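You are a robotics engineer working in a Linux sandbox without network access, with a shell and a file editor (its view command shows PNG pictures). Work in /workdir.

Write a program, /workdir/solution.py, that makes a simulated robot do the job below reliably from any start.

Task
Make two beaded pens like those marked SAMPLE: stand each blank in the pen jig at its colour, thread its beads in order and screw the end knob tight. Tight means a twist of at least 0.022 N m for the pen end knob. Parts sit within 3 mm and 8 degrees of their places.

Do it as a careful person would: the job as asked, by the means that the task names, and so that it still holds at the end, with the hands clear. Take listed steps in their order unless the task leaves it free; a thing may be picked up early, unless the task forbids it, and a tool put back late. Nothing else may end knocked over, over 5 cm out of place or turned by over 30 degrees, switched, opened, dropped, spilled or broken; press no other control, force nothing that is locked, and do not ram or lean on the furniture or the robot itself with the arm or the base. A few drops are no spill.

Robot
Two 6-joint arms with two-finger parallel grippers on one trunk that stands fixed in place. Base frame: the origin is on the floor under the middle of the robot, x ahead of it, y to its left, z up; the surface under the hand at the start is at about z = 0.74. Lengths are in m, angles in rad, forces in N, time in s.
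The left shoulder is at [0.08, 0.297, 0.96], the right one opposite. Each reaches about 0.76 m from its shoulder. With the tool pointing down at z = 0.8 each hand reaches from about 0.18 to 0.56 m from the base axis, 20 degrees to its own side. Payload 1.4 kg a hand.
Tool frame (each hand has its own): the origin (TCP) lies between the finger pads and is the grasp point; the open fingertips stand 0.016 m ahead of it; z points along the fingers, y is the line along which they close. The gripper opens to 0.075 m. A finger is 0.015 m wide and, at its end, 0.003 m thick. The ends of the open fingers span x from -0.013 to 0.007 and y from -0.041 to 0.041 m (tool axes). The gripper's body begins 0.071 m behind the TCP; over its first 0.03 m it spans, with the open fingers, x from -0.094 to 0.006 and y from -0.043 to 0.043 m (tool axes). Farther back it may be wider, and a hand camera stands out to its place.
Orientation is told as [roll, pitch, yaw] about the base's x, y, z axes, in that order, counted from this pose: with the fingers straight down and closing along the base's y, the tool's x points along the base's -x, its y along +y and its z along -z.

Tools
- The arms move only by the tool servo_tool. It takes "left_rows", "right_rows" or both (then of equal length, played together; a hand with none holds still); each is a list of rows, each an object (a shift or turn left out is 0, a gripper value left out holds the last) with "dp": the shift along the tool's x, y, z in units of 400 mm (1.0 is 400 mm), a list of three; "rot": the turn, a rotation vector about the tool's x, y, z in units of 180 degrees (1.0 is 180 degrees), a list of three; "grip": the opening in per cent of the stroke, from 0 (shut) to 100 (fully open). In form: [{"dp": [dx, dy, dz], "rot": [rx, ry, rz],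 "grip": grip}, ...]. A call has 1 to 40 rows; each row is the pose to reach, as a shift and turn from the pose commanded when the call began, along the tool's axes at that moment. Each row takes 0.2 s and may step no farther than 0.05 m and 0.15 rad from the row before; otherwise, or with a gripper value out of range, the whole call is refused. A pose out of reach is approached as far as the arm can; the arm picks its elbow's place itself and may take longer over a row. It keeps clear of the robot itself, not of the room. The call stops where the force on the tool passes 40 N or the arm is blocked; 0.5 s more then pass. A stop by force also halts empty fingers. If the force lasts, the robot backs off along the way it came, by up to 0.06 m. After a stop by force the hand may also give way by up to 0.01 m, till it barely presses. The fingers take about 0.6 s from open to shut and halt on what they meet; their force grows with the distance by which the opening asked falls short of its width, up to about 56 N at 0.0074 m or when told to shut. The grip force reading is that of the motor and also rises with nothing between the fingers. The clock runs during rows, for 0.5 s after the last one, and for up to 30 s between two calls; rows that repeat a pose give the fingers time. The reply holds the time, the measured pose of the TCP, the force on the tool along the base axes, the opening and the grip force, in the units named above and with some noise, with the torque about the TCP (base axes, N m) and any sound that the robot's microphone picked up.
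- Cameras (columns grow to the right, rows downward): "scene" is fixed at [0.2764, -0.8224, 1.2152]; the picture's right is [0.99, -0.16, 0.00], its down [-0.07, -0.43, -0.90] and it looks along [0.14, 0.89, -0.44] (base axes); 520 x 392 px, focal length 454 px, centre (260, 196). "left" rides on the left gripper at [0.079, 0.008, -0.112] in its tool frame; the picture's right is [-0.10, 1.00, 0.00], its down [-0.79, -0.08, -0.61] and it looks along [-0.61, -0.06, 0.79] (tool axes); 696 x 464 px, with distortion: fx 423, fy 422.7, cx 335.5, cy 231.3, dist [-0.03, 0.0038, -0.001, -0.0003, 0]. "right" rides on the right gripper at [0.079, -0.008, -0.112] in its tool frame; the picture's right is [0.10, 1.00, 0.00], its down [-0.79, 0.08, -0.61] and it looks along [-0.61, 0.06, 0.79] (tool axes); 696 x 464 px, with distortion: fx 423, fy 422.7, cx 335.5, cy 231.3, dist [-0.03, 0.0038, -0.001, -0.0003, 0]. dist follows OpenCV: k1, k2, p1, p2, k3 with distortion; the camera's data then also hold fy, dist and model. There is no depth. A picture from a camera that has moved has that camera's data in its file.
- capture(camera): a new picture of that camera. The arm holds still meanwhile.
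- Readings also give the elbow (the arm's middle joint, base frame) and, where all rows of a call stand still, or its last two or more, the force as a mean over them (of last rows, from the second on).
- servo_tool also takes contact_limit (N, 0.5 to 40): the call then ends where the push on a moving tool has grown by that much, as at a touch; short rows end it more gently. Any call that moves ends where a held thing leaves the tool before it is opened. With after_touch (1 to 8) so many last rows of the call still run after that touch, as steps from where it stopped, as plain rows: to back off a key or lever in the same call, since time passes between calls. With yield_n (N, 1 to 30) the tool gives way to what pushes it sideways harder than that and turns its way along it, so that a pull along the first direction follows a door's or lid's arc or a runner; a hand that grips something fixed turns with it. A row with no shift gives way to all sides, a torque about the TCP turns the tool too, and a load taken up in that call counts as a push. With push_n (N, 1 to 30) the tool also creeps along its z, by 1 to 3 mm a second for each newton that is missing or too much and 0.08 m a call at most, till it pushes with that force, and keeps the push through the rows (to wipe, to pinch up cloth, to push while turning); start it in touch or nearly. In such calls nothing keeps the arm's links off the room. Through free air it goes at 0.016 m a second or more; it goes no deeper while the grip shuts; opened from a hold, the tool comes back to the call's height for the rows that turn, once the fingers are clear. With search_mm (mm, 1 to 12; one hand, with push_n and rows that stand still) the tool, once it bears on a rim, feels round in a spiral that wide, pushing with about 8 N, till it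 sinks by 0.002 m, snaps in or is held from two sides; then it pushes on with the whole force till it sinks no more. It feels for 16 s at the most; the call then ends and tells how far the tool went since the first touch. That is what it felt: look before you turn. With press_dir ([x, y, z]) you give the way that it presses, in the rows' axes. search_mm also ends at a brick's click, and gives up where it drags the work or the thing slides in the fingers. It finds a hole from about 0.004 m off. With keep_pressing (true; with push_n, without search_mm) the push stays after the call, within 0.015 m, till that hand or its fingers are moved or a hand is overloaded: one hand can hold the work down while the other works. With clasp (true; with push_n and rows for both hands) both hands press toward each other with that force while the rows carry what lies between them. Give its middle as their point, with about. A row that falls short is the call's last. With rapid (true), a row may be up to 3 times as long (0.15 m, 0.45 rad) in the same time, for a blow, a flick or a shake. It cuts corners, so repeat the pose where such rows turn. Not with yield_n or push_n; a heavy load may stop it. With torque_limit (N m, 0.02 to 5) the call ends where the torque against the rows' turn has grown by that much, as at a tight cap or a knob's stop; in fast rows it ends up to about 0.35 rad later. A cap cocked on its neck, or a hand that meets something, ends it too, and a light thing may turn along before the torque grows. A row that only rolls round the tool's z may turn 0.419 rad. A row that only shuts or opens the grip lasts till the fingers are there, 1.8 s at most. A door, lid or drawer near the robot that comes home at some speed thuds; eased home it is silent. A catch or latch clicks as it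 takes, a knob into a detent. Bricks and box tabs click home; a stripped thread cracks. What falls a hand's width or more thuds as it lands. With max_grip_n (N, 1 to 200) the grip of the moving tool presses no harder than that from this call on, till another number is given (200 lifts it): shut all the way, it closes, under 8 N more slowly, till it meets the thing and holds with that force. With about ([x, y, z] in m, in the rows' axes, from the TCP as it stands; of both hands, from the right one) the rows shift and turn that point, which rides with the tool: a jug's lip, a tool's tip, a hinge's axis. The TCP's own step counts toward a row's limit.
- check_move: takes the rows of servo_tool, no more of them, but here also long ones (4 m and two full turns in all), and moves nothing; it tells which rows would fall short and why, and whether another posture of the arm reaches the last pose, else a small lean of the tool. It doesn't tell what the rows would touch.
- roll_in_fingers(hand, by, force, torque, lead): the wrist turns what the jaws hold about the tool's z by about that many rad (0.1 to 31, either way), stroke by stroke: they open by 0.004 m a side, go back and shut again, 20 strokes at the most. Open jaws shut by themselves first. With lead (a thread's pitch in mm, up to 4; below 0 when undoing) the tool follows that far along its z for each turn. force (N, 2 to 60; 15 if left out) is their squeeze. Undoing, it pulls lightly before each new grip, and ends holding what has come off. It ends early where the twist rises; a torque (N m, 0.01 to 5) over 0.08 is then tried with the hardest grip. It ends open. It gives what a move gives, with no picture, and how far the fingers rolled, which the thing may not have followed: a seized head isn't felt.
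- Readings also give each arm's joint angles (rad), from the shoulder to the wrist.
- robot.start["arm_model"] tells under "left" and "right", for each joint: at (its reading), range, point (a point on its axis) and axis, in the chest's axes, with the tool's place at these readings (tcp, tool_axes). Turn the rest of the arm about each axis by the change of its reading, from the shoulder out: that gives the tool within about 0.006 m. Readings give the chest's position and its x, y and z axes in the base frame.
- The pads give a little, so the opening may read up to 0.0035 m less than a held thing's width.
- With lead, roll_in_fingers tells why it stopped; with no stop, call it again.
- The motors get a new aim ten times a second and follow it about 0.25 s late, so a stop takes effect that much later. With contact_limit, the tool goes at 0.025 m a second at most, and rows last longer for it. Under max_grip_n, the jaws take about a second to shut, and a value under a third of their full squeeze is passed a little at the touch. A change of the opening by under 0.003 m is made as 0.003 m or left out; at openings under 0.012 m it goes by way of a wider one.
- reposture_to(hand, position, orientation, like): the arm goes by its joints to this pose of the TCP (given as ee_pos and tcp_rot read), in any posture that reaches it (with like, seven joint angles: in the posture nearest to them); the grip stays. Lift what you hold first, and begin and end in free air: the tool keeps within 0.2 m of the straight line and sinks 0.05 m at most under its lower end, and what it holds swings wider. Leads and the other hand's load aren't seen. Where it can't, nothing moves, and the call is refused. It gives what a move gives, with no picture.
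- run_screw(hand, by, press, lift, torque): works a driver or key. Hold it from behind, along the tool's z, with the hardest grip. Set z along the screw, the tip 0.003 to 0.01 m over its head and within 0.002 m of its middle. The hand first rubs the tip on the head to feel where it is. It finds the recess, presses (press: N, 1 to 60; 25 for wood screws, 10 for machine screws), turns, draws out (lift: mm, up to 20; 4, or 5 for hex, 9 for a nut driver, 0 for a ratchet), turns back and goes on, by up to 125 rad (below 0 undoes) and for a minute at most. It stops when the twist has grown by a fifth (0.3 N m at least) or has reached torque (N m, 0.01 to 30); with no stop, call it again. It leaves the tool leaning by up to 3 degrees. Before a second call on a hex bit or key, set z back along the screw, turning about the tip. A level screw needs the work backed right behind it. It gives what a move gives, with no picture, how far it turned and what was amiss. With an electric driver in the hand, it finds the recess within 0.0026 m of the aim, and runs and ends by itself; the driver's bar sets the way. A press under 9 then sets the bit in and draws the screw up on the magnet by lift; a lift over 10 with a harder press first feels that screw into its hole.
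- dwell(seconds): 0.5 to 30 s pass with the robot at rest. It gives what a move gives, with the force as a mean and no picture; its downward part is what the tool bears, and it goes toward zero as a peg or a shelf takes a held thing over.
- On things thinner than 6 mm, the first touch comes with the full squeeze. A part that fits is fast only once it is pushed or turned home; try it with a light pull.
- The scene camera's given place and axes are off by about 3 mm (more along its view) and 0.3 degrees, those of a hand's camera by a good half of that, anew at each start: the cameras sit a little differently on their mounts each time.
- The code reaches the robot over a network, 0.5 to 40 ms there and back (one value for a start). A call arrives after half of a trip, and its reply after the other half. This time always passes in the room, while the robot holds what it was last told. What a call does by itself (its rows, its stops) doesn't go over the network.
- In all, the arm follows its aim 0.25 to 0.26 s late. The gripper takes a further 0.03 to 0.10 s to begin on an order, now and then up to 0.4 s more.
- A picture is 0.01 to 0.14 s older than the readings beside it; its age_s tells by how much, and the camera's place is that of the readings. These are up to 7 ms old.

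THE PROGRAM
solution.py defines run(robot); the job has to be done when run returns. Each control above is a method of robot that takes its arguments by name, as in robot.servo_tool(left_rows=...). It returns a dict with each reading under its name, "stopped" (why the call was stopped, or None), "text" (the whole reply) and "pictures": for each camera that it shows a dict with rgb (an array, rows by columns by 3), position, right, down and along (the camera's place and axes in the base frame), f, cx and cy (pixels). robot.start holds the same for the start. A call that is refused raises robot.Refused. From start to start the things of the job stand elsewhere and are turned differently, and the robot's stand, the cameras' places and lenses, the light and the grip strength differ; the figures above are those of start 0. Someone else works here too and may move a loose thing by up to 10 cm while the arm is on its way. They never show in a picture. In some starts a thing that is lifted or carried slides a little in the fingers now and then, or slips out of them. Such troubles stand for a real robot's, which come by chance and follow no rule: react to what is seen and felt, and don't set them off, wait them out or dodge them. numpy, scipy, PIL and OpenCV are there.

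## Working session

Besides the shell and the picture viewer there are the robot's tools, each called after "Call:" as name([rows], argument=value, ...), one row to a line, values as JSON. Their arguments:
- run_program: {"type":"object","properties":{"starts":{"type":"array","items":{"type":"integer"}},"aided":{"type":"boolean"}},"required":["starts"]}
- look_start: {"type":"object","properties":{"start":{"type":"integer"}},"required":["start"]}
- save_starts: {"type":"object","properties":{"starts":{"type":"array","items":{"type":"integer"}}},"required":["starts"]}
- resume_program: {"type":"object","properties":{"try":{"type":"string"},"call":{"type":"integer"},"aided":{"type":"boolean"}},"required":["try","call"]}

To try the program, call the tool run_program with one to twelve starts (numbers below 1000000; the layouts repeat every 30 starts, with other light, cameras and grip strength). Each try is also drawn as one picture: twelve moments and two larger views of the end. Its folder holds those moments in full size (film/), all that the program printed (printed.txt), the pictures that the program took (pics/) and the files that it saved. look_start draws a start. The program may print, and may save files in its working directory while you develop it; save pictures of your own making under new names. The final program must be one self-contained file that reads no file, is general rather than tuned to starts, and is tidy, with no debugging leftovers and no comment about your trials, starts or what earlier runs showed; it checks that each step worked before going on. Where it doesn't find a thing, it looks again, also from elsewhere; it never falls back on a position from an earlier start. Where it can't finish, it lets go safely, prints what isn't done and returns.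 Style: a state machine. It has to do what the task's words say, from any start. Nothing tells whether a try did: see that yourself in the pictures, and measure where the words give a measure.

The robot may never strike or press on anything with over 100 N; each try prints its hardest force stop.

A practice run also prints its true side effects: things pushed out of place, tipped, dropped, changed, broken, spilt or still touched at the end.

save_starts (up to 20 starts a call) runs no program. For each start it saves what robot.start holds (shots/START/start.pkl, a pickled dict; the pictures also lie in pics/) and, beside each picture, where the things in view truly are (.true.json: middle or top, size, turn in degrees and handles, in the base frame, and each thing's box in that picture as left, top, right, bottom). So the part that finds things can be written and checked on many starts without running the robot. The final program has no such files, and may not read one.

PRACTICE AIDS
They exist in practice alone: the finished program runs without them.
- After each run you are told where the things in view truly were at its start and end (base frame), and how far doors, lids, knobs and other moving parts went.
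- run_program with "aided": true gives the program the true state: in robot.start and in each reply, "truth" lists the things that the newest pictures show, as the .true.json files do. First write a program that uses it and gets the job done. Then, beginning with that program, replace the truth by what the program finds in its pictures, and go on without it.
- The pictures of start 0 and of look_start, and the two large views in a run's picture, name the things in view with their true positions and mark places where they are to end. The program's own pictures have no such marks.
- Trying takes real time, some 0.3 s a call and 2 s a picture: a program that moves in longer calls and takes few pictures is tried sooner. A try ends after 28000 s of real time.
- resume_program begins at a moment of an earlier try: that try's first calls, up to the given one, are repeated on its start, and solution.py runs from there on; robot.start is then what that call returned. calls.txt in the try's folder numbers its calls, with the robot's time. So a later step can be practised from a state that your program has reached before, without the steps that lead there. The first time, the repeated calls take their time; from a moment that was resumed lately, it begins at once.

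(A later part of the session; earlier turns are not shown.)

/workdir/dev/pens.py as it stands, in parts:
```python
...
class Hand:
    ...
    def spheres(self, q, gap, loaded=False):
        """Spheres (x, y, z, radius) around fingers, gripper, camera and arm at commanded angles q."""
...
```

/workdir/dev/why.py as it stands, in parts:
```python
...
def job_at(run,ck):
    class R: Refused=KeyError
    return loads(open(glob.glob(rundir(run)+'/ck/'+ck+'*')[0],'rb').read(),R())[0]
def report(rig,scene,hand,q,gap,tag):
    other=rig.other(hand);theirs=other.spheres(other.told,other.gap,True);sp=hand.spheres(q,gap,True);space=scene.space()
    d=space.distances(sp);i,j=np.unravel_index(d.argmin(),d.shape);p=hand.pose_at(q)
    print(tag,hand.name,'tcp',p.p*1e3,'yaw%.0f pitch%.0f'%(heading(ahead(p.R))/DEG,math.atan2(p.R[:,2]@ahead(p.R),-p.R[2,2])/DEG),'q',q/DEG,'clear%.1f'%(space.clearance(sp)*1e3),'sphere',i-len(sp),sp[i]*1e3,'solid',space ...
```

```bash
cd /workdir; sed -n 301,570p src/80_job*
```

```text
            self.withdraw(hand)
        if self.held:
            self.set_down()
        for hand in self.rig.hands:
            self.park(hand)
        return State.DONE

    def report(self):
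        for name in BLANKS:
            if name not in self.scene.pens:
                print(f'Not done: the {name} blank does not stand in the jig.')
            elif name not in self.tight:
                missing = ', '.join(kind.name for kind in self.recipes[name][len(self.scene.pens[name]):])
                print(f'Not done: the {name} pen ' + (f'lacks {missing}.' if missing else 'is not screwed tight.'))
            else:
                print(f'The {name} pen is done.')

    # ------------------------------------------------------------ moving

    @property
    def name(self):
        return self.step[0]

    @property
    def wanted(self):
        name, count = self.step
        return BLANKS[name] if count < 0 else self.recipes[name][count]

    def onward(self):
        """The state that comes next for the held part."""
        kind = self.held.kind
        self.facing = self.planner.facing(self.hand, self.held, self.name)
        if self.facing is None or not (kind.blank or self.name in self.scene.pens):
            return State.SET_DOWN
        return State.STAND if kind.blank else State.START_KNOB if kind is KNOB else State.THREAD

    def withdraw(self, hand):
        if hand in self.exits:
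            shift = self.exits.pop(hand)
            poses = (hand.aim.shifted(share * shift) for share in np.linspace(0, 1, 8)[1:])
            poses = list(itertools.takewhile(lambda pose: hand.joints_for(pose, 0.01) is not None, poses))
            stopped = poses and self.rig.glide(hand, *poses)
            if stopped:
                raise Setback(f'the {hand.name} hand was stopped: {stopped}')

    def travel(self, hand, q, gap=None):
        self.withdraw(hand)
        if norm(q - hand.told) > 0.002:
            self.rig.travel(hand, q, self.scene.space(), gap)

    def go(self, hand, pose, gap=None):
        self.travel(hand, hand.reach(pose), gap)

    def park(self, hand):
        self.travel(hand, hand.rest)
        if hand.adrift:
            self.rig.anchor(hand)

    def take(self, part):
        """Note what the working hand holds."""
        self.held = part
        if part is None:
            self.hand.load = np.zeros((0, 4))
        elif part.kind.blank:
            self.hand.load = np.array([(*part.pose.apply(z * UP), 0.006) for z in np.arange(BLANK_FOOT + 0.005, BLANK_TIP, 0.009)])
        else:
            self.hand.load = np.array([(*part.pose.p, norm(part.kind.points).max())])

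    def let_go(self):
        self.rig.grip(self.hand, self.hand.gap + 0.015)
        self.take(None)
        self.withdraw(self.hand)

    def hold_barrel(self, hand, hold):
        """Grip the pen's barrel, feeling for the depth at which the fingers reach it but miss the beads."""
        rig, blank = self.rig, BLANKS[self.name]
        origin, forward = self.scene.on_axis(self.name, STANDING), ahead(hold.R)
        entry = 0.01 * UP - BACK_OFF * forward
        self.go(hand, hold.shifted(entry), 0.036)
        seen = find_marks([stub(blank)], origin, [rig.look(hand.name)], free=hold.R * [0, 1, 0]).pose.p
        hold = hold.shifted(seen - origin)
        self.exits[hand] = entry
        rig.glide(hand, hold.shifted(0.008 * UP), step=0.006)
        for _ in range(4):
            rig.settle(hand, hold, 0.001, 0.008, 3)
            rig.grip(hand, 0, max_grip_n=22)
            surplus = hand.gap + MM - 2 * blank.radius
            if abs(surplus) < 0.0012:
                return
            rig.grip(hand, 0.036)
            hold = hold.shifted(-math.copysign(0.003, surplus) * forward)
        raise Setback(f'the fingers did not close on the {self.name} barrel')

    # ------------------------------------------------------------ looking

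    def tour(self):
        """Pictures from both hands along the survey poses, turned a little differently each round."""
        rig = self.rig
        if self.tours:
            for hand in rig.hands:
                self.park(hand)
        turn = (0, 6, -6)[self.tours % 3]
        self.tours += 1

        def stop(hand, index):
            x, y, z, yaw, pitch, roll = SURVEY[(index + 7 * (hand is rig.right)) % len(SURVEY)]
            return hand.solve(Pose(np.array([x, y * hand.side, z]),
                                   attitude(*np.radians([(yaw + turn) * hand.side, pitch, roll * hand.side]))))

        views = []
        rig.move_together({rig.left: stop(rig.left, 0)}, {rig.left: FULL_GAP})
        for index in range(len(SURVEY)):
            if rig.move_together({hand: stop(hand, index) for hand in rig.hands}, dict.fromkeys(rig.hands, FULL_GAP)):
                raise Setback('a hand was stopped while looking round')
            views += [rig.look(hand.name) for hand in rig.hands]
        return views

    def look_at(self, point, slopes, ranges, count=2, views=()):
        """Pictures of a point from different sides, at these slopes (degrees) and ranges; the first of each is best."""
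        rig = self.rig
        views = list(views)

        def merit(sight, reach):
            apart = min([angle_between(sight, point - view.camera.p) for view in views] + [1.2])
            return apart - 4 * reach - 0.8 * abs(math.asin(-sight[2]) - slopes[0] * DEG) if apart > 0.25 else None

        for hand in sorted(rig.hands, key=lambda hand: -hand.side * point[1]):
            self.park(rig.other(hand))
            self.withdraw(hand)
            while len(views) < count:
                posts = rig.viewpoints(hand, point, self.scene.space(), merit, ranges, np.radians(slopes))
                if not self.take_post(hand, posts):
                    break
                views.append(rig.look(hand.name))
            if len(views) == count:
                break
        if not views:
            raise Setback('there is no place to look from')
        return views

    def take_post(self, hand, posts):
        """Bring a hand to the next of these viewpoints to which there is a way."""
        for q in itertools.islice(posts, 6):
            if self.rig.route(hand, q, self.scene.space(), FULL_GAP):
                self.travel(hand, q, FULL_GAP)
                return True
        return False

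    def check_hold(self, views):
        if self.hand.gap < 0.002 or follow_held(self.held, self.hand, views).quality < 0.6 * self.held.kind.least:
            raise Setback(f'the {self.held.kind.name} is not held as it should be')

    def check_pen(self):
        """See with both hands that the last part is where it belongs."""
        views = [self.rig.look(hand.name) for hand in self.rig.hands]
        if not self.scene.shows_part(self.name, self.step[1], views):
            self.take_stock()
            if self.scene.progress(self.name) <= self.step[1]:
                raise Setback(f'the {self.wanted.name} is not on its place')
        return State.CHOOSE

    def take_stock(self):
        """Look closely at the pen in work and strike out what it does not bear."""
        scene, name = self.scene, self.name
        views = self.look_at(scene.on_axis(name, scene.stack_top(name) - 0.01), (12, 25), (0.19, 0.23, 0.28), 3)
        while name in scene.pens and scene.shows_part(name, len(scene.pens[name]) - 1, views) is False:
            if scene.pens[name]:
                scene.pens[name].pop()
            else:
                del scene.pens[name]

    # ------------------------------------------------------------ lining up

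    @property
    def lead(self):
        """The end of the held part that goes first, in tool axes."""
        kind = self.held.kind
        return self.held.pose.apply((BLANK_FOOT if kind.blank else -kind.height / 2) * UP)

    @property
    def foot(self):
        return self.hand.pose.apply(self.lead)

    @property
    def descent(self):
        """How far the hand takes a part down the rod."""
        return min(0.025, TIP - self.scene.stack_top(self.name) - 0.002)

    @property
    def outline(self):
        return (self.hand.pose @ self.held.pose).apply(self.held.kind.points)

    def hover(self, spot, height):
        """The tool pose at which the held part stands upright this high over a spot."""
        R = swing(self.facing @ self.held.axis, UP) @ self.facing
        return Pose(spot + height * UP - R @ self.lead, R)

    def bring(self, spot, depth, focus, slopes):
        """Carry the held part over a spot and set the other hand to watch it go down by depth. Returns further posts."""
        rig, hand = self.rig, self.hand
        self.go(hand, self.hover(spot, 0.028))
        self.exits[hand] = 0.03 * UP
        tool = self.hover(spot, 0)
        outline = (tool @ self.held.pose).apply(self.held.kind.points)
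        rods = [hole - spot for name, hole in self.scene.holes.items() if name != self.name]

        def merit(sight, reach):
            finger = tool.apply(finger_corners(hand.gap, -np.sign(sight @ tool.R[:, 1]), 0, 2))
            sideways = np.cross(unit(level(sight)), UP)
            return (2.5 * min(share_in_view(outline, finger, sight), 0.6) + 2 * min(abs(sideways @ ahead(tool.R)), 0.75)
                    + 25 * min(0.025, *(abs(sideways @ rod) for rod in rods)) - 5 * reach)

        work = [tool.shifted(rise * UP - back * ahead(tool.R))
                for rise, back in ((0, 0), (0.028, 0), (-depth, 0), (0.01 - depth, BACK_OFF))]
        posts = rig.viewpoints(rig.other(hand), focus, self.scene.space(), merit, (0.2, 0.24, 0.28, 0.34), np.radians(slopes), work)
        self.take_post(rig.other(hand), posts)
        return posts

    def watch(self, posts):
        """The working hand's picture and, if it shows the fingertips, the watching hand's; both correct the held part's pose."""
        rig, hand = self.rig, self.hand
        views = [rig.look(hand.name)]
        for _ in range(3):
            side = rig.look(rig.other(hand).name)
            if side.inside(side.project(hand.pose.p), 20) and register(side, hand, self.outline):
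                views.append(side)
                break
            if not self.take_post(rig.other(hand), itertools.islice(posts, 12, None, 4)):
                break
        self.check_hold(views)
        return views

    def put_on(self, dip, least):
        """Line the held part up with the rod and lower it by dip under the tip, of which it must sink least. Returns the tip."""
        rig, scene, hand, name = self.rig, self.scene, self.hand, self.name
        tip = scene.on_axis(name, TIP)
        marks = rod_marks(scene.pens[name], TIP - scene.stack_top(name))
        posts = self.bring(tip, self.descent, tip, (-8, 3, 14, 26))
        for nudge in (0, 0, 1.2, -1.2, 2.4, -2.4):
            aside = nudge * MM * ahead(self.facing)
            rig.settle(hand, self.hover(tip, 0.013), 0.002, 0.008, 2)
            views = self.watch(posts)
            fit = find_marks(marks, tip, views, [self.outline])
            if fit.quality < 1.0:
                fit = max(fit, find_marks(marks, tip, views, [self.outline], reach=0.014), key=lambda fit: fit.quality)
            tip = fit.pose.p
            for _ in range(3):
                rig.settle(hand, self.hover(tip + aside, HOVER), 0.0005)
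                tip = find_marks(marks, tip, self.watch(posts), [self.outline], np.diag([1, 1, 0.5]), 0.003).pose.p
                if norm((self.foot - tip - aside)[:2]) < 0.0009:
                    break
            if rig.glide(hand, hand.aim.shifted((tip[2] - self.foot[2] - dip) * UP), step=0.002):
                raise Setback(f'the {hand.name} hand was stopped at the rod')
            rod = find_marks(marks, tip, self.watch(posts), [self.outline], SIDEWAYS, 0.005).pose.p
            if tip[2] - self.foot[2] > least and norm((self.foot - rod)[:2]) < 0.0022:
                return tip
            rig.glide(hand, self.hover(tip, 0.022), step=0.005)
        raise Setback(f'the {self.held.kind.name} does not go on the rod')


def run(robot):
    job = Job(robot)
    while job.state is not State.DONE:
        job.advance()
    job.report()
```

```bash
cd /workdir; cat dev/go.sh dev/lg.sh dev/build.sh dev/ed.py; cat dev/trace_dev.py; cat dev/m.py dev/ov.py; cat dev/why.py
```

```text
#!/bin/bash
# go.sh [checkpoint|-] [until-expression]
cd /workdir; sh dev/build.sh
R=None; [ -n "$1" ] && [ "$1" != "-" ] && R="'$(ls /workdir/runs/$1)'"
cat > solution.py <<EOT
import sys;sys.path.insert(0,'/workdir/dev')
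import trace_dev
def run(robot):
    trace_dev.main(robot,resume=$R,until=lambda j:${2:-False})
EOT
python -c "import solution"
#!/bin/bash
# lg.sh run from to : log lines between two call numbers
awk -v a=$2 -v b=$3 '{n=($1=="=="||$1=="STOP"||$1=="SOUND")?$2:$1; if(n+0>0)c=n+0; if(c>=a&&c<=b)print}' /workdir/runs/$1/log.txt | grep -v "register True" | cut -c1-${4:-140}
#!/bin/bash
cd /workdir; cat src/*.py > dev/pens.py
def sub(f,a,b,n=1):
    import glob
    f=glob.glob(f'/workdir/src/{f}*')[0] if f[0].isdigit() else f
    s=open(f).read();assert s.count(a)==n,(f,a,s.count(a));open(f,'w').write(s.replace(a,b))
"""dev only: logging, recording and checkpoints around pens.py"""
import weakref,sys,pickle,io,os,time,traceback,functools,importlib.util,shutil
sys.path.insert(0,'/workdir/dev')
import pens as P
from pens import *
np.set_printoptions(precision=1,suppress=True,linewidth=220)
SING={'k:'+k.name:k for k in BEADS+[KNOB,HOLDER,BOARD]+list(BLANKS.values())+list(RINGS.values())};SING['ball']=BALL
BYID={id(v):k for k,v in SING.items()}
RGB={}
class Pk(pickle.Pickler):
    def persistent_id(s,o):
        if id(o) in BYID: return BYID[id(o)]
        if id(o) in RGB: return ('rgb',RGB[id(o)][0])
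        if isinstance(o,Proxy): return 'robot'
@functools.lru_cache(400)
def rgb_of(path): return np.ascontiguousarray(cv2.imread(path)[...,::-1])
class Un(pickle.Unpickler):
    robot=None
    def persistent_load(s,k):
        if k=='robot': return s.robot
        if isinstance(k,tuple):
            a=rgb_of(k[1]);RGB[id(a)]=(k[1],a);return a
        return SING[k]
def dumps(o): b=io.BytesIO();Pk(b).dump(o);return b.getvalue()
def loads(b,robot=None): u=Un(io.BytesIO(b));u.robot=robot;return u.load()
def events(d):
    f=open(d+'/events.pkl','rb')
    while True:
        try: yield pickle.load(f)
        except EOFError: return
class Proxy:
    def __init__(s,r): s.r=r;s.calls=0;s.start=r.start;s.Refused=r.Refused;s.truth=[];s.time=0
    def __getattr__(s,n):
        def f(**k):
            s.calls+=1;r=getattr(s.r,n)(**k);s.time=r.get('time',s.time)
            if n=='capture': s.truth=r.get('truth') or []
            if r.get('stopped'): print('   STOP',s.calls,r['stopped'][:110])
            for l in r.get('text','').split('\n'):
                if 'sound' in l or 'heard' in l: print('   SOUND',s.calls,l)
                elif l.strip() and not l.startswith(('left_','right_','time','chest')) and n!='capture' and 'allow a turn' not in l and 'every row' not in l: print('   TEXT',s.calls,l[:400])
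            s.keys=list(r)
            return r
        return f
def near(views,kind,p):
    key='knob' if kind is KNOB else kind.name.split()[0]+' pen' if 'blank' in kind.name else kind.name
    c=[t for v in views for t in getattr(v,'truth',[]) if key in t['name']]
    if not c: return '-'
    t=min(c[::-1],key=lambda t:norm(np.array(t['centre'])-p));c=np.array(t['centre'])-.033*UP*('blank' in kind.name)
    return f"e{(p-c)*1e3} T{t['tilt']}"
def tilt(R): return angle_between(R[:,2],UP)/DEG
def main(robot,resume=None,until=None,start=None):
    rb=Proxy(robot);os.makedirs('v',exist_ok=True);os.makedirs('ck',exist_ok=True);ev=open('events.pkl','wb');shutil.copy('/workdir/dev/pens.py','pens_used.py')
    out=sys.stdout;sys.stdout=open('log.txt','w',buffering=1)
    look=Rig.look
    def mylook(self,name):
        v=look(self,name);v.truth=rb.truth;v.call=rb.calls;p=os.path.abspath(f'v/{rb.calls}.jpg')
        cv2.imwrite(p,v.rgb[...,::-1],[cv2.IMWRITE_JPEG_QUALITY,97,cv2.IMWRITE_JPEG_SAMPLING_FACTOR,cv2.IMWRITE_JPEG_SAMPLING_FACTOR_444]);RGB[id(v.rgb)]=(p,None);weakref.finalize(v.rgb,RGB.pop,id(v.rgb),None);return v
    Rig.look=mylook
    mv=open('moves.txt','w');send=Rig.send
    def mysend(s,paths,gaps=None,**o):
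        r=send(s,paths,gaps,**o)
        for h in paths: print(rb.calls,h.name[0],len(paths[h]),'t%.1f'%rb.time,'grip',h.pose.apply(GRIP)*1e3,'lag',(h.pose.apply(GRIP)-h.aim.apply(GRIP))*1e3,'dq',np.round((h.read-h.told)/DEG,2).tolist(),'gap%.1f'%(h.gap*1e3),'F',s.reply[h.name+'_contact_force'],o or '',file=mv,flush=True)
        return r
    Rig.send=mysend
    def rec(owner,name,show):
        f=getattr(owner,name)
        def g(*a,**k):
            b=dumps((a,k));r=None
            try: r=f(*a,**k);return r
            finally:
                pickle.dump((rb.calls,job.state.value,name,b,dumps(r)),ev);ev.flush()
                try: t=show(r,*a,**k) if r is not None else 'None'
                except Exception as e: t=repr(e)
                if t: print(f'   {rb.calls} {name}',t)
        setattr(owner,name,g)
    rec(P,'register',lambda r,v,h,o:f'{r}')
    rec(P,'follow_held',lambda r,p,h,vs:f'n{len(vs)} q{r.quality:.2f} seen{r.seen:.2f} loc{p.pose.p*1e3} tilt{tilt(r.pose.R):.1f} {near(vs,p.kind,r.pose.p)}')
    rec(P,'follow_loose',lambda r,p,vs,s:f'd{(r.p-p.pose.p)*1e3} {near(vs,p.kind,r.p)}')
    rec(P,'find_marks',lambda r,m,p,vs,*a,**k:f'{m[0].name} q{r.quality:.2f} seen{r.seen:.2f} d{(r.pose.p-p)*1e3} at{r.pose.p*1e3}'+(f' foot{(job.foot-r.pose.p)*1e3}' if job.held else ''))
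    rec(Scene,'shows_part',lambda r,s,n,i,vs:f'{n} {i} {r}')
    rec(Scene,'read_sample',lambda r,s,n,vs:' '.join(k.name for k in r))
    rec(Scene,'find_loose',None)
    loc=Scene.locate
    rec(Scene,'locate_blank',lambda r,s,g,vs:f'q{r.quality:.2f} {near(vs,r.kind,r.pose.p)}')
    def myloc(s,k,p,vs):
        if len(vs)>5: return loc(s,k,p,vs)
        b=dumps(((s,k,p,vs),{}));r=loc(s,k,p,vs);pickle.dump((rb.calls,job.state.value,'locate',b,dumps(r)),ev)
        print(f'   {rb.calls} locate',k.name,r and f'q{r.quality:.2f} at{r.pose.p*1e3} tilt{tilt(r.pose.R):.0f} {near(vs,k,r.pose.p)}');return r
    Scene.locate=myloc
    gr=Planner.grasp
    def mygr(s,p,n,direct_only=False):
        g=gr(s,p,n,direct_only)
        if not direct_only:
            def yp(R): return f'{heading(ahead(R))/DEG:.0f}/{math.atan2(R[:,2]@ahead(R),-R[2,2])/DEG:.0f}'
            print('   grasp',g and f'{g.hand.name} {yp(g.pose.R)} g{(g.gap-g.width)*1e3:.0f} z{g.pose.apply(GRIP)[2]*1e3:.0f}>'+('RELAY' if g.delivery is None else yp(g.delivery)))
        return g
    Planner.grasp=mygr
    st=Rig.settle
    def myst(s,h,g,*a,**k):
        c=rb.calls;st(s,h,g,*a,**k);print(f'   {rb.calls} settle n{rb.calls-c} miss{(h.pose.p-g.p)*1e3}')
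    Rig.settle=myst
    gp=Rig.grip
    def mygp(s,h,gap,**k):
        gp(s,h,gap,**k)
        if gap==0 and (job.state.value!='tighten' or k.get('max_grip_n')==22): print(f'   {rb.calls} grip {h.gap*1e3:.1f} F{s.reply[h.name+"_grip_force"]} z{h.pose.apply(GRIP)[2]*1e3:.1f}')
    Rig.grip=mygp
    if resume:
        job,rb.calls=loads(open(resume,'rb').read(),rb);job.rig.note(robot.start)
    if resume:
        for k,v in dict(errands=[],retried=False).items(): job.__dict__.setdefault(k,v)
        for h in job.rig.hands: h.__dict__.setdefault('adrift',False)
    else: job=Job(rb)
    if start: start(job)
    t0=time.time();log=[]
    while job.state is not State.DONE:
        open(f'ck/{rb.calls}_{job.state.value}.pkl','wb').write(dumps((job,rb.calls)))
        if until and until(job): break
        if job.state is not State.CHOOSE: print(f'== {rb.calls} {job.state.value} {job.step} t{rb.time:.0f} real{time.time()-t0:.0f}',flush=True)
        s=job.state;n=sum(job.setbacks.values());c=rb.calls
        try: job.advance()
        except Exception: traceback.print_exc(file=sys.stdout);break
        if sum(job.setbacks.values())>n: log.append(f'{c}:{s.value}{job.step}')
    job.report()
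    sys.stdout=out
    print(*[l[:150] for l in open('log.txt').read().split('\n') if l and l[0] not in ' =' and not l.startswith(('The ','Not done'))][:8],sep='\n')
    print('SUM calls',rb.calls,'t',int(rb.time),'real',int(time.time()-t0),'pens',{k:len(v) for k,v in job.scene.pens.items()},'tight',job.tight,'setbacks',log)
import sys,cv2,numpy as np,glob
# m.py run cols scale calls...   (upright hand pictures of a traced run)
run=glob.glob(f'/workdir/runs/{sys.argv[1]}*')[0];cols,sc=int(sys.argv[2]),float(sys.argv[3]);ims=[]
have=sorted(int(f.split('/')[-1][:-4]) for f in glob.glob(run+'/v/*.jpg'));calls=[]
for a in sys.argv[4:]:
    lo,hi=(a.split('-')*2)[:2];calls+=[c for c in have if int(lo)<=c<=int(hi)]
for c in calls:
    im=cv2.resize(cv2.imread(f'{run}/v/{c}.jpg')[::-1,::-1],None,fx=sc,fy=sc,interpolation=cv2.INTER_CUBIC if sc>1 else cv2.INTER_AREA)
    cv2.putText(im,str(c),(4,16),0,.55,(0,255,255),1);ims.append(im)
while len(ims)%cols: ims.append(ims[0]*0)
cv2.imwrite('/workdir/tmp/a.png',np.vstack([np.hstack(ims[i:i+cols]) for i in range(0,len(ims),cols)]))
import sys,glob;sys.path.insert(0,'/workdir/dev')
from trace_dev import *
def rundir(s): return sorted(glob.glob(f'/workdir/runs/{s}*'))[0]
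def tile(v,c,shapes,mm=.024,n=300,text=''):
    """crop about c with outlines; shapes: (points,colour)"""
    p=v.project(np.array(c));s=v.scale(np.array(c))*mm
    g=np.stack(np.meshgrid(np.linspace(1,-1,n),np.linspace(1,-1,n)),-1)*s+p
    im=cv2.remap(v.balanced(),g.astype(np.float32),None,cv2.INTER_CUBIC);im=np.uint8(np.clip(255*(np.maximum(im,0)/230)**.75,0,255)).copy()
    for pts,col in shapes:
        q=(1-(v.project(pts)-p)/s)/2*(n-1)
        if len(pts)==1: cv2.drawMarker(im,tuple(np.int32(np.round(q[0])).tolist()),col,cv2.MARKER_CROSS,7)
        else: cv2.polylines(im,[np.int32(np.round(cv2.convexHull(np.float32(q))*16))],True,col,1,cv2.LINE_AA,4)
    cv2.putText(im,f'{getattr(v,"call","")} {text}',(3,13),0,.42,(255,255,0),1);return im
def fingers(v,name):
    t,g=v.tools[name];return [(t.apply(finger_corners(g,s,0,2)),(0,160,255)) for s in(-1,1)]
def save(ims,cols):
    while len(ims)%cols: ims.append(ims[0]*0)
    cv2.imwrite('/workdir/tmp/a.png',np.vstack([np.hstack(ims[i:i+cols]) for i in range(0,len(ims),cols)])[...,::-1])
def tiles(run,lo,hi,names):
    ims=[]
    for c,st,name,b,r in events(rundir(run)):
        if not lo<=c<=hi or name not in names: continue
        a,k=loads(b);r=loads(r)
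        if name=='follow_held':
            part,hand,vs=a
            for v in vs: ims.append(tile(v,r.pose.p,fingers(v,hand.name)+[(r.pose.apply(part.kind.points),(0,255,0))]+[(r.pose.apply([[0,0,e*part.kind.height/2]]),(0,255,0)) for e in(-1,1)],.05 if part.kind.blank else .024,text=f'held q{r.quality:.2f}'))
        if name=='find_marks':
            for v in a[2]: ims.append(tile(v,r.pose.p,[(r.pose.apply(m.points),(0,255,0)) for m in a[0]],text=f'marks q{r.quality:.2f}'))
        if name=='follow_loose' and r:
            v=a[1][-1];ims.append(tile(v,r.p,fingers(v,v.name)+[(r.apply(a[0].kind.points),(0,255,0))],text='loose'))
        if name=='locate':
            for v in a[3]: ims.append(tile(v,a[2],[(r.pose.apply(r.kind.points),(0,255,0))]+[(r.pose.apply([[0,0,e*r.kind.height/2]]),(255,0,255)) for e in r.kind.bores] if r else [],text=f'{a[1].name} '+(f'q{r.quality:.2f}' if r else '-')))
    return ims
if __name__=='__main__':
    ims=[]
    for spec in sys.argv[3:]:
        run,rng=spec.split(':');lo,hi=(rng.split('-')*2)[:2];ims+=tiles(run,int(lo),int(hi),sys.argv[2].split(','))
    save(ims,int(sys.argv[1]))
import sys;sys.path.insert(0,'/workdir/dev')
from ov import *
def job_at(run,ck):
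    class R: Refused=KeyError
    return loads(open(glob.glob(rundir(run)+'/ck/'+ck+'*')[0],'rb').read(),R())[0]
def report(rig,scene,hand,q,gap,tag):
    other=rig.other(hand);theirs=other.spheres(other.told,other.gap,True);sp=hand.spheres(q,gap,True);space=scene.space()
    d=space.distances(sp);i,j=np.unravel_index(d.argmin(),d.shape);p=hand.pose_at(q)
    print(tag,hand.name,'tcp',p.p*1e3,'yaw%.0f pitch%.0f'%(heading(ahead(p.R))/DEG,math.atan2(p.R[:,2]@ahead(p.R),-p.R[2,2])/DEG),'q',q/DEG,'clear%.1f'%(space.clearance(sp)*1e3),'sphere',i-len(sp),sp[i]*1e3,'solid',space.solids[j]*1e3,'sep%.1f'%(separation(sp,theirs)*1e3))
```

```bash
cd /workdir; sh dev/lg.sh 035_start30 60 200 220
```

```text
   60 settle n1 miss[ 0.6 -1.   3.8]
   61 follow_loose d[ 0.2 -1.   0. ] e[1.4 1.5 0.3] T0
   64 settle n3 miss[-0.4  0.2 -0.9]
   65 follow_loose d[-0.   0.3 -2.7] e[ 1.4  1.8 -2.4] T0
   67 settle n2 miss[-0.3 -0.3  0.5]
   68 follow_loose d[ 0.4 -0.1  0.3] e[ 1.9  1.7 -2.1] T0
   69 grip 11.3 F14.9 z812.9
   71 follow_held n1 q2.04 seen0.70 loc[17.6 -0.  23.2] tilt1.2 e[ 1.5  0.6 -1.7] T1
== 71 stand ('pink', -1) t112 real200
   75 settle n2 miss[0.6 0.1 1.2]
   77 follow_held n2 q2.07 seen0.70 loc[18.1  0.2 21.6] tilt0.2 e[ 2.5 -0.6 -1.7] T1
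   77 find_marks pink ring q1.99 seen1.00 d[ 1.  -1.2 -0.9] at[497.8  -5.1 789.1] foot[-2.6  3.  12.7]
   80 settle n3 miss[ 0.2  0.9 -0.7]
   82 follow_held n2 q2.08 seen0.70 loc[18.3  0.2 20.9] tilt0.5 e[ 2.   0.7 -0.6] T1
   82 find_marks pink ring q1.83 seen1.00 d[ 0.9 -1.  -0.7] at[497.7  -4.9 789.3] foot[0.4 1.1 6.3]
   87 shows_part pink -1 True
== 87 inspect ('teal', -1) t131 real217
   92 locate_blank q1.31 e[ 0.4 -0.7 -2.4] T0
== 92 pick ('teal', -1) t143 real224
   grasp left -10/60 g26 z24>1/60
   94 follow_loose d[ 4.2  0.1 -1.5] e[ 4.6 -0.6 -3.9] T0
   95 settle n1 miss[-0.5 -1.2  1.4]
   96 follow_loose d[ 5.3 -0.1 -0.8] e[ 5.7 -0.7 -3.2] T0
   99 settle n3 miss[ 0.1 -0.9  0.4]
   100 follow_loose d[ 0.4 -0.7  1.2] e[ 6.1 -1.5 -2.1] T0
   101 grip 11.1 F17.5 z813.7
   103 follow_held n1 q2.10 seen0.75 loc[20.6 -0.2 21.9] tilt1.0 e[ 6.2 -1.7 -3.6] T0
== 103 stand ('teal', -1) t160 real237
   108 settle n3 miss[-0.1 -0.5  0.3]
   110 follow_held n2 q2.06 seen0.73 loc[20.6 -0.3 20.9] tilt0.3 e[ 7.4  0.  -1.6] T1
   110 find_marks teal ring q1.62 seen1.00 d[ 5.4 -2.7 -1.7] at[502.8 -76.9 788.3] foot[-7.8  2.6 12.5]
   113 settle n3 miss[-0.3 -0.9  1.4]
   115 follow_held n2 q1.99 seen0.75 loc[20.5 -0.2 21.2] tilt0.8 e[ 7.7  0.2 -1.1] T3
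   115 find_marks teal ring q1.50 seen1.00 d[ 6.  -2.7 -1.1] at[503.4 -76.9 788.9] foot[ 0.4 -1.8  7.8]
   TEXT 116 left hand out of reach, approached as far as the arm can: row 3 (row 3: the arm would meet the other arm; short by 0.004 m and 0.0 rad)
stand: the teal blank did not go into the jig
== 116 recover ('teal', -1) t177 real253
== 117 stand ('teal', -1) t180 real255
   122 settle n4 miss[-0.   0.2  2.3]
   124 follow_held n2 q2.03 seen0.74 loc[20.6 -0.2 21. ] tilt0.3 e[ 7.4 -0.1 -1.7] T2
   124 find_marks teal ring q1.63 seen1.00 d[ 5.2 -2.7 -1.8] at[502.6 -76.9 788.2] foot[-5.4  3.  14.1]
   128 settle n4 miss[-1.4 -0.1  1.9]
   130 follow_held n2 q1.97 seen0.75 loc[20.6 -0.1 20.9] tilt0.3 e[ 8.3  0.1 -1.8] T2
   130 find_marks teal ring q1.53 seen1.00 d[ 5.5 -2.6 -1.3] at[502.9 -76.9 788.7] foot[-1.8 -0.2  8.4]
   TEXT 131 left hand out of reach, approached as far as the arm can: row 3 (row 3: the arm would meet the other arm; short by 0.004 m and 0.0 rad)
stand: the teal blank did not go into the jig
== 131 recover ('teal', -1) t195 real269
== 132 stand ('teal', -1) t198 real271
   137 settle n4 miss[-2.8  4.2  1.4]
   139 follow_held n2 q2.05 seen0.73 loc[20.7 -0.2 20.8] tilt0.4 e[ 8.7  0.9 -1.4] T2
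   139 find_marks teal ring q1.61 seen1.00 d[ 6.2 -2.3 -0.7] at[503.6 -76.5 789.3] foot[-8.7  6.7 12.2]
   143 settle n4 miss[-2.7  2.4  0.6]
   145 follow_held n2 q1.96 seen0.75 loc[20.7  0.  20.6] tilt0.3 e[ 6.9 -0.1 -1. ] T2
   145 find_marks teal ring q1.60 seen1.00 d[ 5.5 -2.5 -1.1] at[502.9 -76.7 788.9] foot[-2.2  2.5  8.1]
   149 settle n4 miss[-2.1  4.1  0.1]
   151 follow_held n2 q1.97 seen0.75 loc[20.6 -0.1 20.5] tilt0.1 e[ 7.8  0.2 -0.9] T2
   151 find_marks teal ring q1.57 seen1.00 d[ 5.6 -2.4 -0.8] at[503.  -76.6 789.2] foot[-2.3  3.9  7. ]
   TEXT 152 left hand out of reach, approached as far as the arm can: row 5 (row 5: the arm would meet the other arm; short by 0.007 m and 0.0 rad)
stand: the teal blank did not go into the jig
== 152 recover ('teal', -1) t220 real293
== 153 stand ('teal', -1) t223 real295
   158 settle n4 miss[-6.1  7.4  0.5]
   160 follow_held n2 q1.96 seen0.75 loc[20.6 -0.1 20.5] tilt0.5 e[ 8.4  1.  -1.5] T2
   160 find_marks teal ring q1.65 seen1.00 d[ 6.1 -2.2 -0.6] at[503.5 -76.5 789.4] foot[-11.7   9.1  11.1]
   164 settle n4 miss[-7.4  7.7 -0.9]
   166 follow_held n2 q2.02 seen0.73 loc[20.6 -0.1 20.6] tilt0.2 e[ 7.1  0.  -1.4] T2
   166 find_marks teal ring q1.61 seen1.00 d[ 5.5 -2.6 -1.3] at[502.8 -76.9 788.7] foot[-6.5  8.1  6.8]
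   170 settle n4 miss[-7.3  7.6  0.1]
   172 follow_held n2 q1.94 seen0.75 loc[21.2 -0.  18. ] tilt0.4 e[ 7.6 -0.4 -1.3] T2
   172 find_marks teal ring q1.62 seen1.00 d[ 2.8 -1.9 -1.5] at[500.2 -76.1 788.5] foot[-7.   6.4  8. ]
   TEXT 173 left hand out of reach, approached as far as the arm can: row 6 (row 6: the arm would meet the other arm; short by 0.004 m and 0.0 rad)
stand: the teal blank did not go into the jig
== 173 recover ('teal', -1) t247 real319
== 174 set_down ('teal', -1) t251 real322
   178 settle n2 miss[-16.8  46.4  53.1]
== 181 inspect ('teal', -1) t269 real335
   TEXT 182 left hand out of reach, approached as far as the arm can: row 14 (row 14: joint 4 at its end (1 is at the shoulder); short by 0.014 m and 0.07 rad)
   187 locate_blank None
   191 locate_blank None
== 191 inspect ('teal', -1) t290 real351
inspect: no teal blank is in view
Not done: the pink pen lacks cream ball, gold spacer, red book, gold spacer, pink ball, end knob.
Not done: the teal blank does not stand in the jig.
```

```bash
cd /workdir; grep -h "TEXT" runs/035*/log.txt | cut -c1-220; grep -c . runs/035_start30/moves.txt; awk '$1>=103 && $1<=135' runs/035_start30/moves.txt | cut -c1-220; cat > /tmp/t.py <<'E'
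import sys;sys.path.insert(0,'/workdir/dev')
from why import *
j=job_at('035_start30','116_rec')
for h in j.rig.hands: report(j.rig,j.scene,h,h.read,h.gap,'now')
a,b=[h.spheres(h.read,h.gap) for h in j.rig.hands]
d=cdist(a[:,:3],b[:,:3])-a[:,3:]-b[:,3]
i,k=np.unravel_index(d.argmin(),d.shape);print(i-len(a),k-len(b),a[i]*1e3,b[k]*1e3)
E
python /tmp/t.py
```

```text
   TEXT 116 left hand out of reach, approached as far as the arm can: row 3 (row 3: the arm would meet the other arm; short by 0.004 m and 0.0 rad)
   TEXT 131 left hand out of reach, approached as far as the arm can: row 3 (row 3: the arm would meet the other arm; short by 0.004 m and 0.0 rad)
   TEXT 152 left hand out of reach, approached as far as the arm can: row 5 (row 5: the arm would meet the other arm; short by 0.007 m and 0.0 rad)
   TEXT 173 left hand out of reach, approached as far as the arm can: row 6 (row 6: the arm would meet the other arm; short by 0.004 m and 0.0 rad)
   TEXT 182 left hand out of reach, approached as far as the arm can: row 14 (row 14: joint 4 at its end (1 is at the shoulder); short by 0.014 m and 0.07 rad)
   TEXT 143 stopped in row 4 (right hand): the held thing left the tool; the commanded pose is now the measured one
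   TEXT 805 stopped in row 12 (right hand): the torque grew by the amount asked; the commanded pose is now the measured one
   TEXT 809 stopped in row 3 (right hand): the torque grew by the amount asked; the commanded pose is now the measured one
   TEXT 813 stopped in row 3 (right hand): the torque grew by the amount asked; the commanded pose is now the measured one
   TEXT 1006 stopped in row 3 (right hand): the torque grew by the amount asked; the commanded pose is now the measured one
   TEXT 1010 stopped in row 3 (right hand): the torque grew by the amount asked; the commanded pose is now the measured one
   TEXT 79 stopped in row 15 (right hand): the force on the tool changed by as much as was asked; the commanded pose now lies on the row's line, as far along as the tool got
   TEXT 1036 stopped in row 12 (right hand): the torque grew by the amount asked; the commanded pose is now the measured one
   TEXT 1040 stopped in row 3 (right hand): the torque grew by the amount asked; the commanded pose is now the measured one
   TEXT 1044 stopped in row 3 (right hand): the torque grew by the amount asked; the commanded pose is now the measured one
   TEXT 1228 stopped in row 3 (right hand): the torque grew by the amount asked; the commanded pose is now the measured one
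   TEXT 1232 stopped in row 3 (right hand): the torque grew by the amount asked; the commanded pose is now the measured one
   TEXT 80 stopped in row 14 (right hand): the force on the tool changed by as much as was asked; the commanded pose now lies on the row's line, as far along as the tool got
   TEXT 114 stopped in row 14 (right hand): the force on the tool changed by as much as was asked; the commanded pose now lies on the row's line, as far along as the tool got
   TEXT 886 stopped in row 8 (right hand): the torque grew by the amount asked; the commanded pose is now the measured one
   TEXT 890 stopped in row 3 (right hand): the torque grew by the amount asked; the commanded pose is now the measured one
   TEXT 1183 stopped in row 11 (right hand): the held thing left the tool; the commanded pose is now the measured one
   TEXT 1187 stopped in row 3 (right hand): the torque grew by the amount asked; the commanded pose is now the measured one
   TEXT 1191 stopped in row 4 (right hand): the torque grew by the amount asked; the commanded pose is now the measured one
   TEXT 221 stopped in row 15 (right hand): the force on the tool changed by as much as was asked; the commanded pose now lies on the row's line, as far along as the tool got
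   TEXT 117 stopped in row 14 (right hand): the force on the tool changed by as much as was asked; the commanded pose now lies on the row's line, as far along as the tool got
   TEXT 274 right hand out of reach, approached as far as the arm can: row 7 (row 7: the arm would meet the robot's body; short by 0.03 m and 0.017 rad)
   TEXT 275 right hand out of reach, approached as far as the arm can: row 3 (row 3: the arm would meet the robot's body; short by 0.007 m and 0.0 rad)
   TEXT 276 right hand out of reach, approached as far as the arm can: row 1 (row 1: the arm would meet the robot's body; short by 0.023 m and 0.017 rad)
   TEXT 277 right hand out of reach, approached as far as the arm can: row 3 (row 3: the arm would meet the robot's body; short by 0.004 m and 0.0 rad)
   TEXT 288 stops so far: 1, the hardest at 43 N
   TEXT 288 stopped in row 9 (right hand): the force on the tool passed its limit at 43 N (the readings are from after the stop); the commanded pose is now the measured one
   TEXT 289 stops so far: 1, the hardest at 43 N
   TEXT 291 stops so far: 1, the hardest at 43 N
   TEXT 293 stops so far: 1, the hardest at 43 N
   TEXT 295 stops so far: 1, the hardest at 43 N
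   TEXT 296 stops so far: 1, the hardest at 43 N
   TEXT 297 stops so far: 1, the hardest at 43 N
   TEXT 298 stops so far: 1, the hardest at 43 N
   TEXT 301 stops so far: 1, the hardest at 43 N
   TEXT 304 stops so far: 1, the hardest at 43 N
   TEXT 307 stops so far: 1, the hardest at 43 N
   TEXT 310 stops so far: 1, the hardest at 43 N
   TEXT 313 stops so far: 1, the hardest at 43 N
   TEXT 316 stops so far: 1, the hardest at 43 N
   TEXT 319 stops so far: 1, the hardest at 43 N
   TEXT 322 stops so far: 1, the hardest at 43 N
   TEXT 325 stops so far: 1, the hardest at 43 N
   TEXT 328 stops so far: 1, the hardest at 43 N
   TEXT 331 stops so far: 1, the hardest at 43 N
   TEXT 334 stops so far: 1, the hardest at 43 N
   TEXT 337 stops so far: 1, the hardest at 43 N
   TEXT 340 stops so far: 1, the hardest at 43 N
   TEXT 341 stops so far: 1, the hardest at 43 N
   TEXT 343 stops so far: 1, the hardest at 43 N
   TEXT 345 stops so far: 1, the hardest at 43 N
   TEXT 347 stops so far: 1, the hardest at 43 N
   TEXT 349 stops so far: 1, the hardest at 43 N
   TEXT 350 stops so far: 1, the hardest at 43 N
   TEXT 351 stops so far: 1, the hardest at 43 N
   TEXT 352 stops so far: 1, the hardest at 43 N
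   TEXT 354 stops so far: 1, the hardest at 43 N
   TEXT 355 stops so far: 1, the hardest at 43 N
   TEXT 357 stops so far: 1, the hardest at 43 N
   TEXT 358 stops so far: 1, the hardest at 43 N
   TEXT 359 stops so far: 1, the hardest at 43 N
   TEXT 362 stops so far: 1, the hardest at 43 N
   TEXT 363 stops so far: 1, the hardest at 43 N
   TEXT 364 stops so far: 1, the hardest at 43 N
   TEXT 367 stops so far: 1, the hardest at 43 N
   TEXT 368 stops so far: 1, the hardest at 43 N
   TEXT 369 stops so far: 1, the hardest at 43 N
   TEXT 370 stops so far: 1, the hardest at 43 N
   TEXT 373 stops so far: 1, the hardest at 43 N
   TEXT 376 stops so far: 1, the hardest at 43 N
   TEXT 377 stops so far: 1, the hardest at 43 N
   TEXT 378 stops so far: 1, the hardest at 43 N
   TEXT 381 stops so far: 1, the hardest at 43 N
   TEXT 382 stops so far: 1, the hardest at 43 N
   TEXT 384 stops so far: 1, the hardest at 43 N
   TEXT 386 stops so far: 1, the hardest at 43 N
   TEXT 388 stops so far: 1, the hardest at 43 N
   TEXT 390 stops so far: 1, the hardest at 43 N
   TEXT 392 stops so far: 1, the hardest at 43 N
   TEXT 394 stops so far: 1, the hardest at 43 N
   TEXT 395 stops so far: 1, the hardest at 43 N
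   TEXT 396 stops so far: 1, the hardest at 43 N
   TEXT 398 stops so far: 1, the hardest at 43 N
   TEXT 399 stops so far: 1, the hardest at 43 N
   TEXT 401 stops so far: 1, the hardest at 43 N
   TEXT 402 stops so far: 1, the hardest at 43 N
   TEXT 403 stops so far: 1, the hardest at 43 N
   TEXT 404 stops so far: 1, the hardest at 43 N
   TEXT 405 stops so far: 1, the hardest at 43 N
   TEXT 406 stops so far: 1, the hardest at 43 N
   TEXT 408 right hand out of reach, approached as far as the arm can: row 16 (row 16: the arm would meet the robot's body; short by 0.021 m and 0.0 rad)
   TEXT 408 stops so far: 1, the hardest at 43 N
   TEXT 410 stops so far: 1, the hardest at 43 N
   TEXT 411 stops so far: 1, the hardest at 43 N
   TEXT 412 stops so far: 1, the hardest at 43 N
   TEXT 414 stops so far: 1, the hardest at 43 N
   TEXT 416 stops so far: 1, the hardest at 43 N
   TEXT 417 stops so far: 1, the hardest at 43 N
   TEXT 418 stops so far: 1, the hardest at 43 N
   TEXT 419 stops so far: 1, the hardest at 43 N
   TEXT 421 stops so far: 1, the hardest at 43 N
   TEXT 422 stops so far: 1, the hardest at 43 N
   TEXT 423 stops so far: 1, the hardest at 43 N
   TEXT 424 stops so far: 1, the hardest at 43 N
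   TEXT 425 stops so far: 1, the hardest at 43 N
   TEXT 427 stops so far: 1, the hardest at 43 N
   TEXT 429 stops so far: 1, the hardest at 43 N
   TEXT 431 stops so far: 1, the hardest at 43 N
   TEXT 432 stops so far: 1, the hardest at 43 N
   TEXT 433 stops so far: 1, the hardest at 43 N
   TEXT 436 stops so far: 1, the hardest at 43 N
   TEXT 439 stops so far: 1, the hardest at 43 N
   TEXT 442 stops so far: 1, the hardest at 43 N
   TEXT 445 stops so far: 1, the hardest at 43 N
   TEXT 448 stops so far: 1, the hardest at 43 N
   TEXT 451 stops so far: 1, the hardest at 43 N
   TEXT 454 stops so far: 1, the hardest at 43 N
   TEXT 457 stops so far: 1, the hardest at 43 N
   TEXT 460 stops so far: 1, the hardest at 43 N
   TEXT 463 stops so far: 1, the hardest at 43 N
   TEXT 466 stops so far: 1, the hardest at 43 N
   TEXT 469 stops so far: 1, the hardest at 43 N
   TEXT 472 stops so far: 1, the hardest at 43 N
   TEXT 475 stops so far: 1, the hardest at 43 N
   TEXT 476 right hand out of reach, approached as far as the arm can: row 12 (row 12: the arm would meet the robot's body; short by 0.025 m and 0.035 rad)
   TEXT 476 stops so far: 1, the hardest at 43 N
   TEXT 478 stops so far: 1, the hardest at 43 N
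   TEXT 480 stops so far: 1, the hardest at 43 N
   TEXT 482 stops so far: 1, the hardest at 43 N
   TEXT 484 stops so far: 1, the hardest at 43 N
   TEXT 485 stops so far: 1, the hardest at 43 N
   TEXT 486 stops so far: 1, the hardest at 43 N
   TEXT 488 stops so far: 1, the hardest at 43 N
   TEXT 490 stops so far: 1, the hardest at 43 N
   TEXT 492 stops so far: 1, the hardest at 43 N
   TEXT 494 stops so far: 1, the hardest at 43 N
   TEXT 496 stops so far: 1, the hardest at 43 N
   TEXT 498 stops so far: 1, the hardest at 43 N
   TEXT 500 stops so far: 1, the hardest at 43 N
   TEXT 502 stops so far: 1, the hardest at 43 N
   TEXT 504 stops so far: 1, the hardest at 43 N
   TEXT 506 stops so far: 1, the hardest at 43 N
   TEXT 508 stops so far: 1, the hardest at 43 N
129
104 l 14 t163.9 grip [496.1 -75.  892.3] lag [-0.3 -1.   2.2] dq [0.21, 0.01, -0.65, 0.84, 0.09, 0.11] gap11.1 F [-0.1, 0.0, 0.9] 
105 r 12 t167.3 grip [ 454.5 -182.   914. ] lag [-0.9 -1.9  0.6] dq [-0.08, -0.31, 0.19, 0.1, 0.21, 0.42] gap75.0 F [-1.7, 0.0, -1.0] 
106 l 4 t168.6 grip [495.6 -75.7 874.5] lag [-0.8 -1.7  2.4] dq [0.29, -0.05, -0.62, 0.86, 0.04, 0.13] gap11.1 F [0.1, -0.6, 3.1] 
107 l 4 t170.0 grip [496.4 -74.7 875.6] lag [-1.2 -2.7  5.5] dq [0.18, -0.41, -0.5, 0.72, 0.11, 0.11] gap11.1 F [2.8, -4.3, 0.3] 
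108 l 4 t171.3 grip [496.3 -74.6 872.5] lag [-0.7 -2.6  5.1] dq [0.13, -0.43, -0.22, 0.18, 0.09, 0.07] gap11.1 F [-0.3, -0.5, 2.1] 
111 l 4 t173.0 grip [500.6 -77.1 870.9] lag [-1.2 -0.9  3.9] dq [0.04, -0.56, 0.12, 0.26, -0.01, 0.19] gap11.1 F [-0.5, -1.7, 1.4] 
112 l 4 t174.4 grip [501.6 -78.2 867.9] lag [-0.6 -2.1  4.1] dq [0.1, -0.41, -0.05, 0.03, -0.01, 0.08] gap11.1 F [0.4, -0.6, 2.3] 
113 l 4 t175.7 grip [501.7 -77.2 868.4] lag [-0.4 -2.2  5.4] dq [0.06, -0.58, 0.15, -0.32, -0.01, -0.11] gap11.1 F [0.7, -0.8, 1.7] 
116 l 14 t177.2 grip [500.7 -75.9 857.4] lag [-1.3 -1.  49.3] dq [0.07, -6.18, -1.3, 7.13, -0.02, -0.08] gap11.1 F [0.6, 0.4, 0.4] {'contact_limit': 8}
117 l 13 t180.4 grip [500.4 -74.5 918.7] lag [-1.6  0.3 40.6] dq [-0.02, -3.69, -3.68, 7.53, -0.12, -0.21] gap11.1 F [0.9, 0.8, -2.6] 
118 l 2 t181.4 grip [497.  -71.8 930.6] lag [ 0.6  2.2 40.9] dq [-0.12, -3.23, -4.6, 8.12, -0.24, -0.34] gap11.1 F [1.3, -1.6, -1.0] 
119 l 4 t183.1 grip [497.7 -73.2 922.2] lag [ 1.2  0.8 50.6] dq [-0.07, -4.5, -4.38, 8.31, -0.21, -0.37] gap11.1 F [0.0, -0.1, 0.7] 
120 l 4 t184.4 grip [493.6 -69.  881. ] lag [ 0.4  1.3 48.7] dq [-0.06, -5.44, -2.97, 8.57, -0.18, -0.01] gap11.1 F [-3.4, 6.0, 1.6] 
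121 l 4 t185.8 grip [496.2 -71.9 874.6] lag [ 0.8  0.9 49.9] dq [-0.05, -5.69, -2.66, 8.33, -0.11, 0.02] gap11.1 F [-0.9, 0.8, 1.3] 
122 l 4 t187.1 grip [496.4 -73.8 874. ] lag [ 0.7 -0.5 50.9] dq [0.07, -5.68, -2.76, 8.25, -0.02, 0.07] gap11.1 F [-0.7, 0.6, 3.4] 
125 l 5 t189.0 grip [500.4 -77.5 917.4] lag [-1.4 -1.1 50.6] dq [0.05, -4.79, -3.76, 7.95, -0.1, -0.09] gap11.1 F [-0.4, 0.8, 1.1] 
126 l 4 t190.3 grip [497.8 -73.7 876.8] lag [-1.7 -0.9 49.5] dq [0.13, -5.63, -2.54, 8.17, 0.0, 0.02] gap11.1 F [0.0, -0.3, 0.2] 
127 l 4 t191.7 grip [500.2 -76.7 869. ] lag [-1.6 -2.1 49.7] dq [0.16, -5.74, -2.24, 7.77, 0.03, -0.05] gap11.1 F [-0.6, -0.7, 1.1] 
128 l 4 t193.0 grip [500.4 -76.7 868.9] lag [-1.7 -1.8 50.7] dq [0.19, -5.94, -1.96, 7.5, 0.14, -0.06] gap11.1 F [1.3, -1.4, 1.3] 
131 l 14 t194.6 grip [500.7 -76.1 860. ] lag [-1.4 -1.3 97.3] dq [0.11, -12.79, -1.49, 13.96, 0.08, -0.09] gap11.1 F [-1.7, -0.5, 0.5] {'contact_limit': 8}
132 l 13 t197.7 grip [499.9 -74.7 920.6] lag [-2.2 -0.  88. ] dq [0.07, -8.62, -6.89, 15.88, -0.02, -0.16] gap11.1 F [-0.4, -0.1, -1.8] 
133 l 3 t199.0 grip [497.8 -72.1 978.8] lag [ 1.1  1.9 89.2] dq [-0.18, -5.33, -12.49, 18.23, -0.31, -0.03] gap11.1 F [-3.0, 5.6, -2.0] 
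134 l 4 t200.7 grip [497.6 -72.7 968.2] lag [ 0.9  1.3 96.5] dq [-0.12, -7.05, -11.23, 18.11, -0.31, -0.02] gap11.1 F [0.9, 0.2, 0.7] 
135 l 5 t202.2 grip [486.3 -58.9 896.7] lag [ 1.2  1.1 96.2] dq [-0.18, -11.77, -4.65, 16.21, -0.49, -0.0] gap11.1 F [-3.6, 3.8, 0.7] 
now left tcp [493.4 -75.3 862.8] yaw1 pitch62 q [ 51.   43.7  88.9  -3.9 133.5  33.8] clear-4.2 sphere -34 [504.6 -76.  791.8   6. ] solid [ 497.1  -39.1  740.   790.     0.    65.    30.  1579.5] sep34.3
now right tcp [ 452.6 -186.7  921.6] yaw72 pitch44 q [  5.9  16.4 104.5  36.1  51.  -60.7] clear129.2 sphere -114 [ 501.5 -241.4  961.3    9. ] solid [ 646.8 -243.6  740.   925.    12.     0.     0.     0. ] sep47.0
-27 -112 [ 430.4 -111.2  902.9   16. ] [ 419.9 -161.5  915.4    1.5]
```

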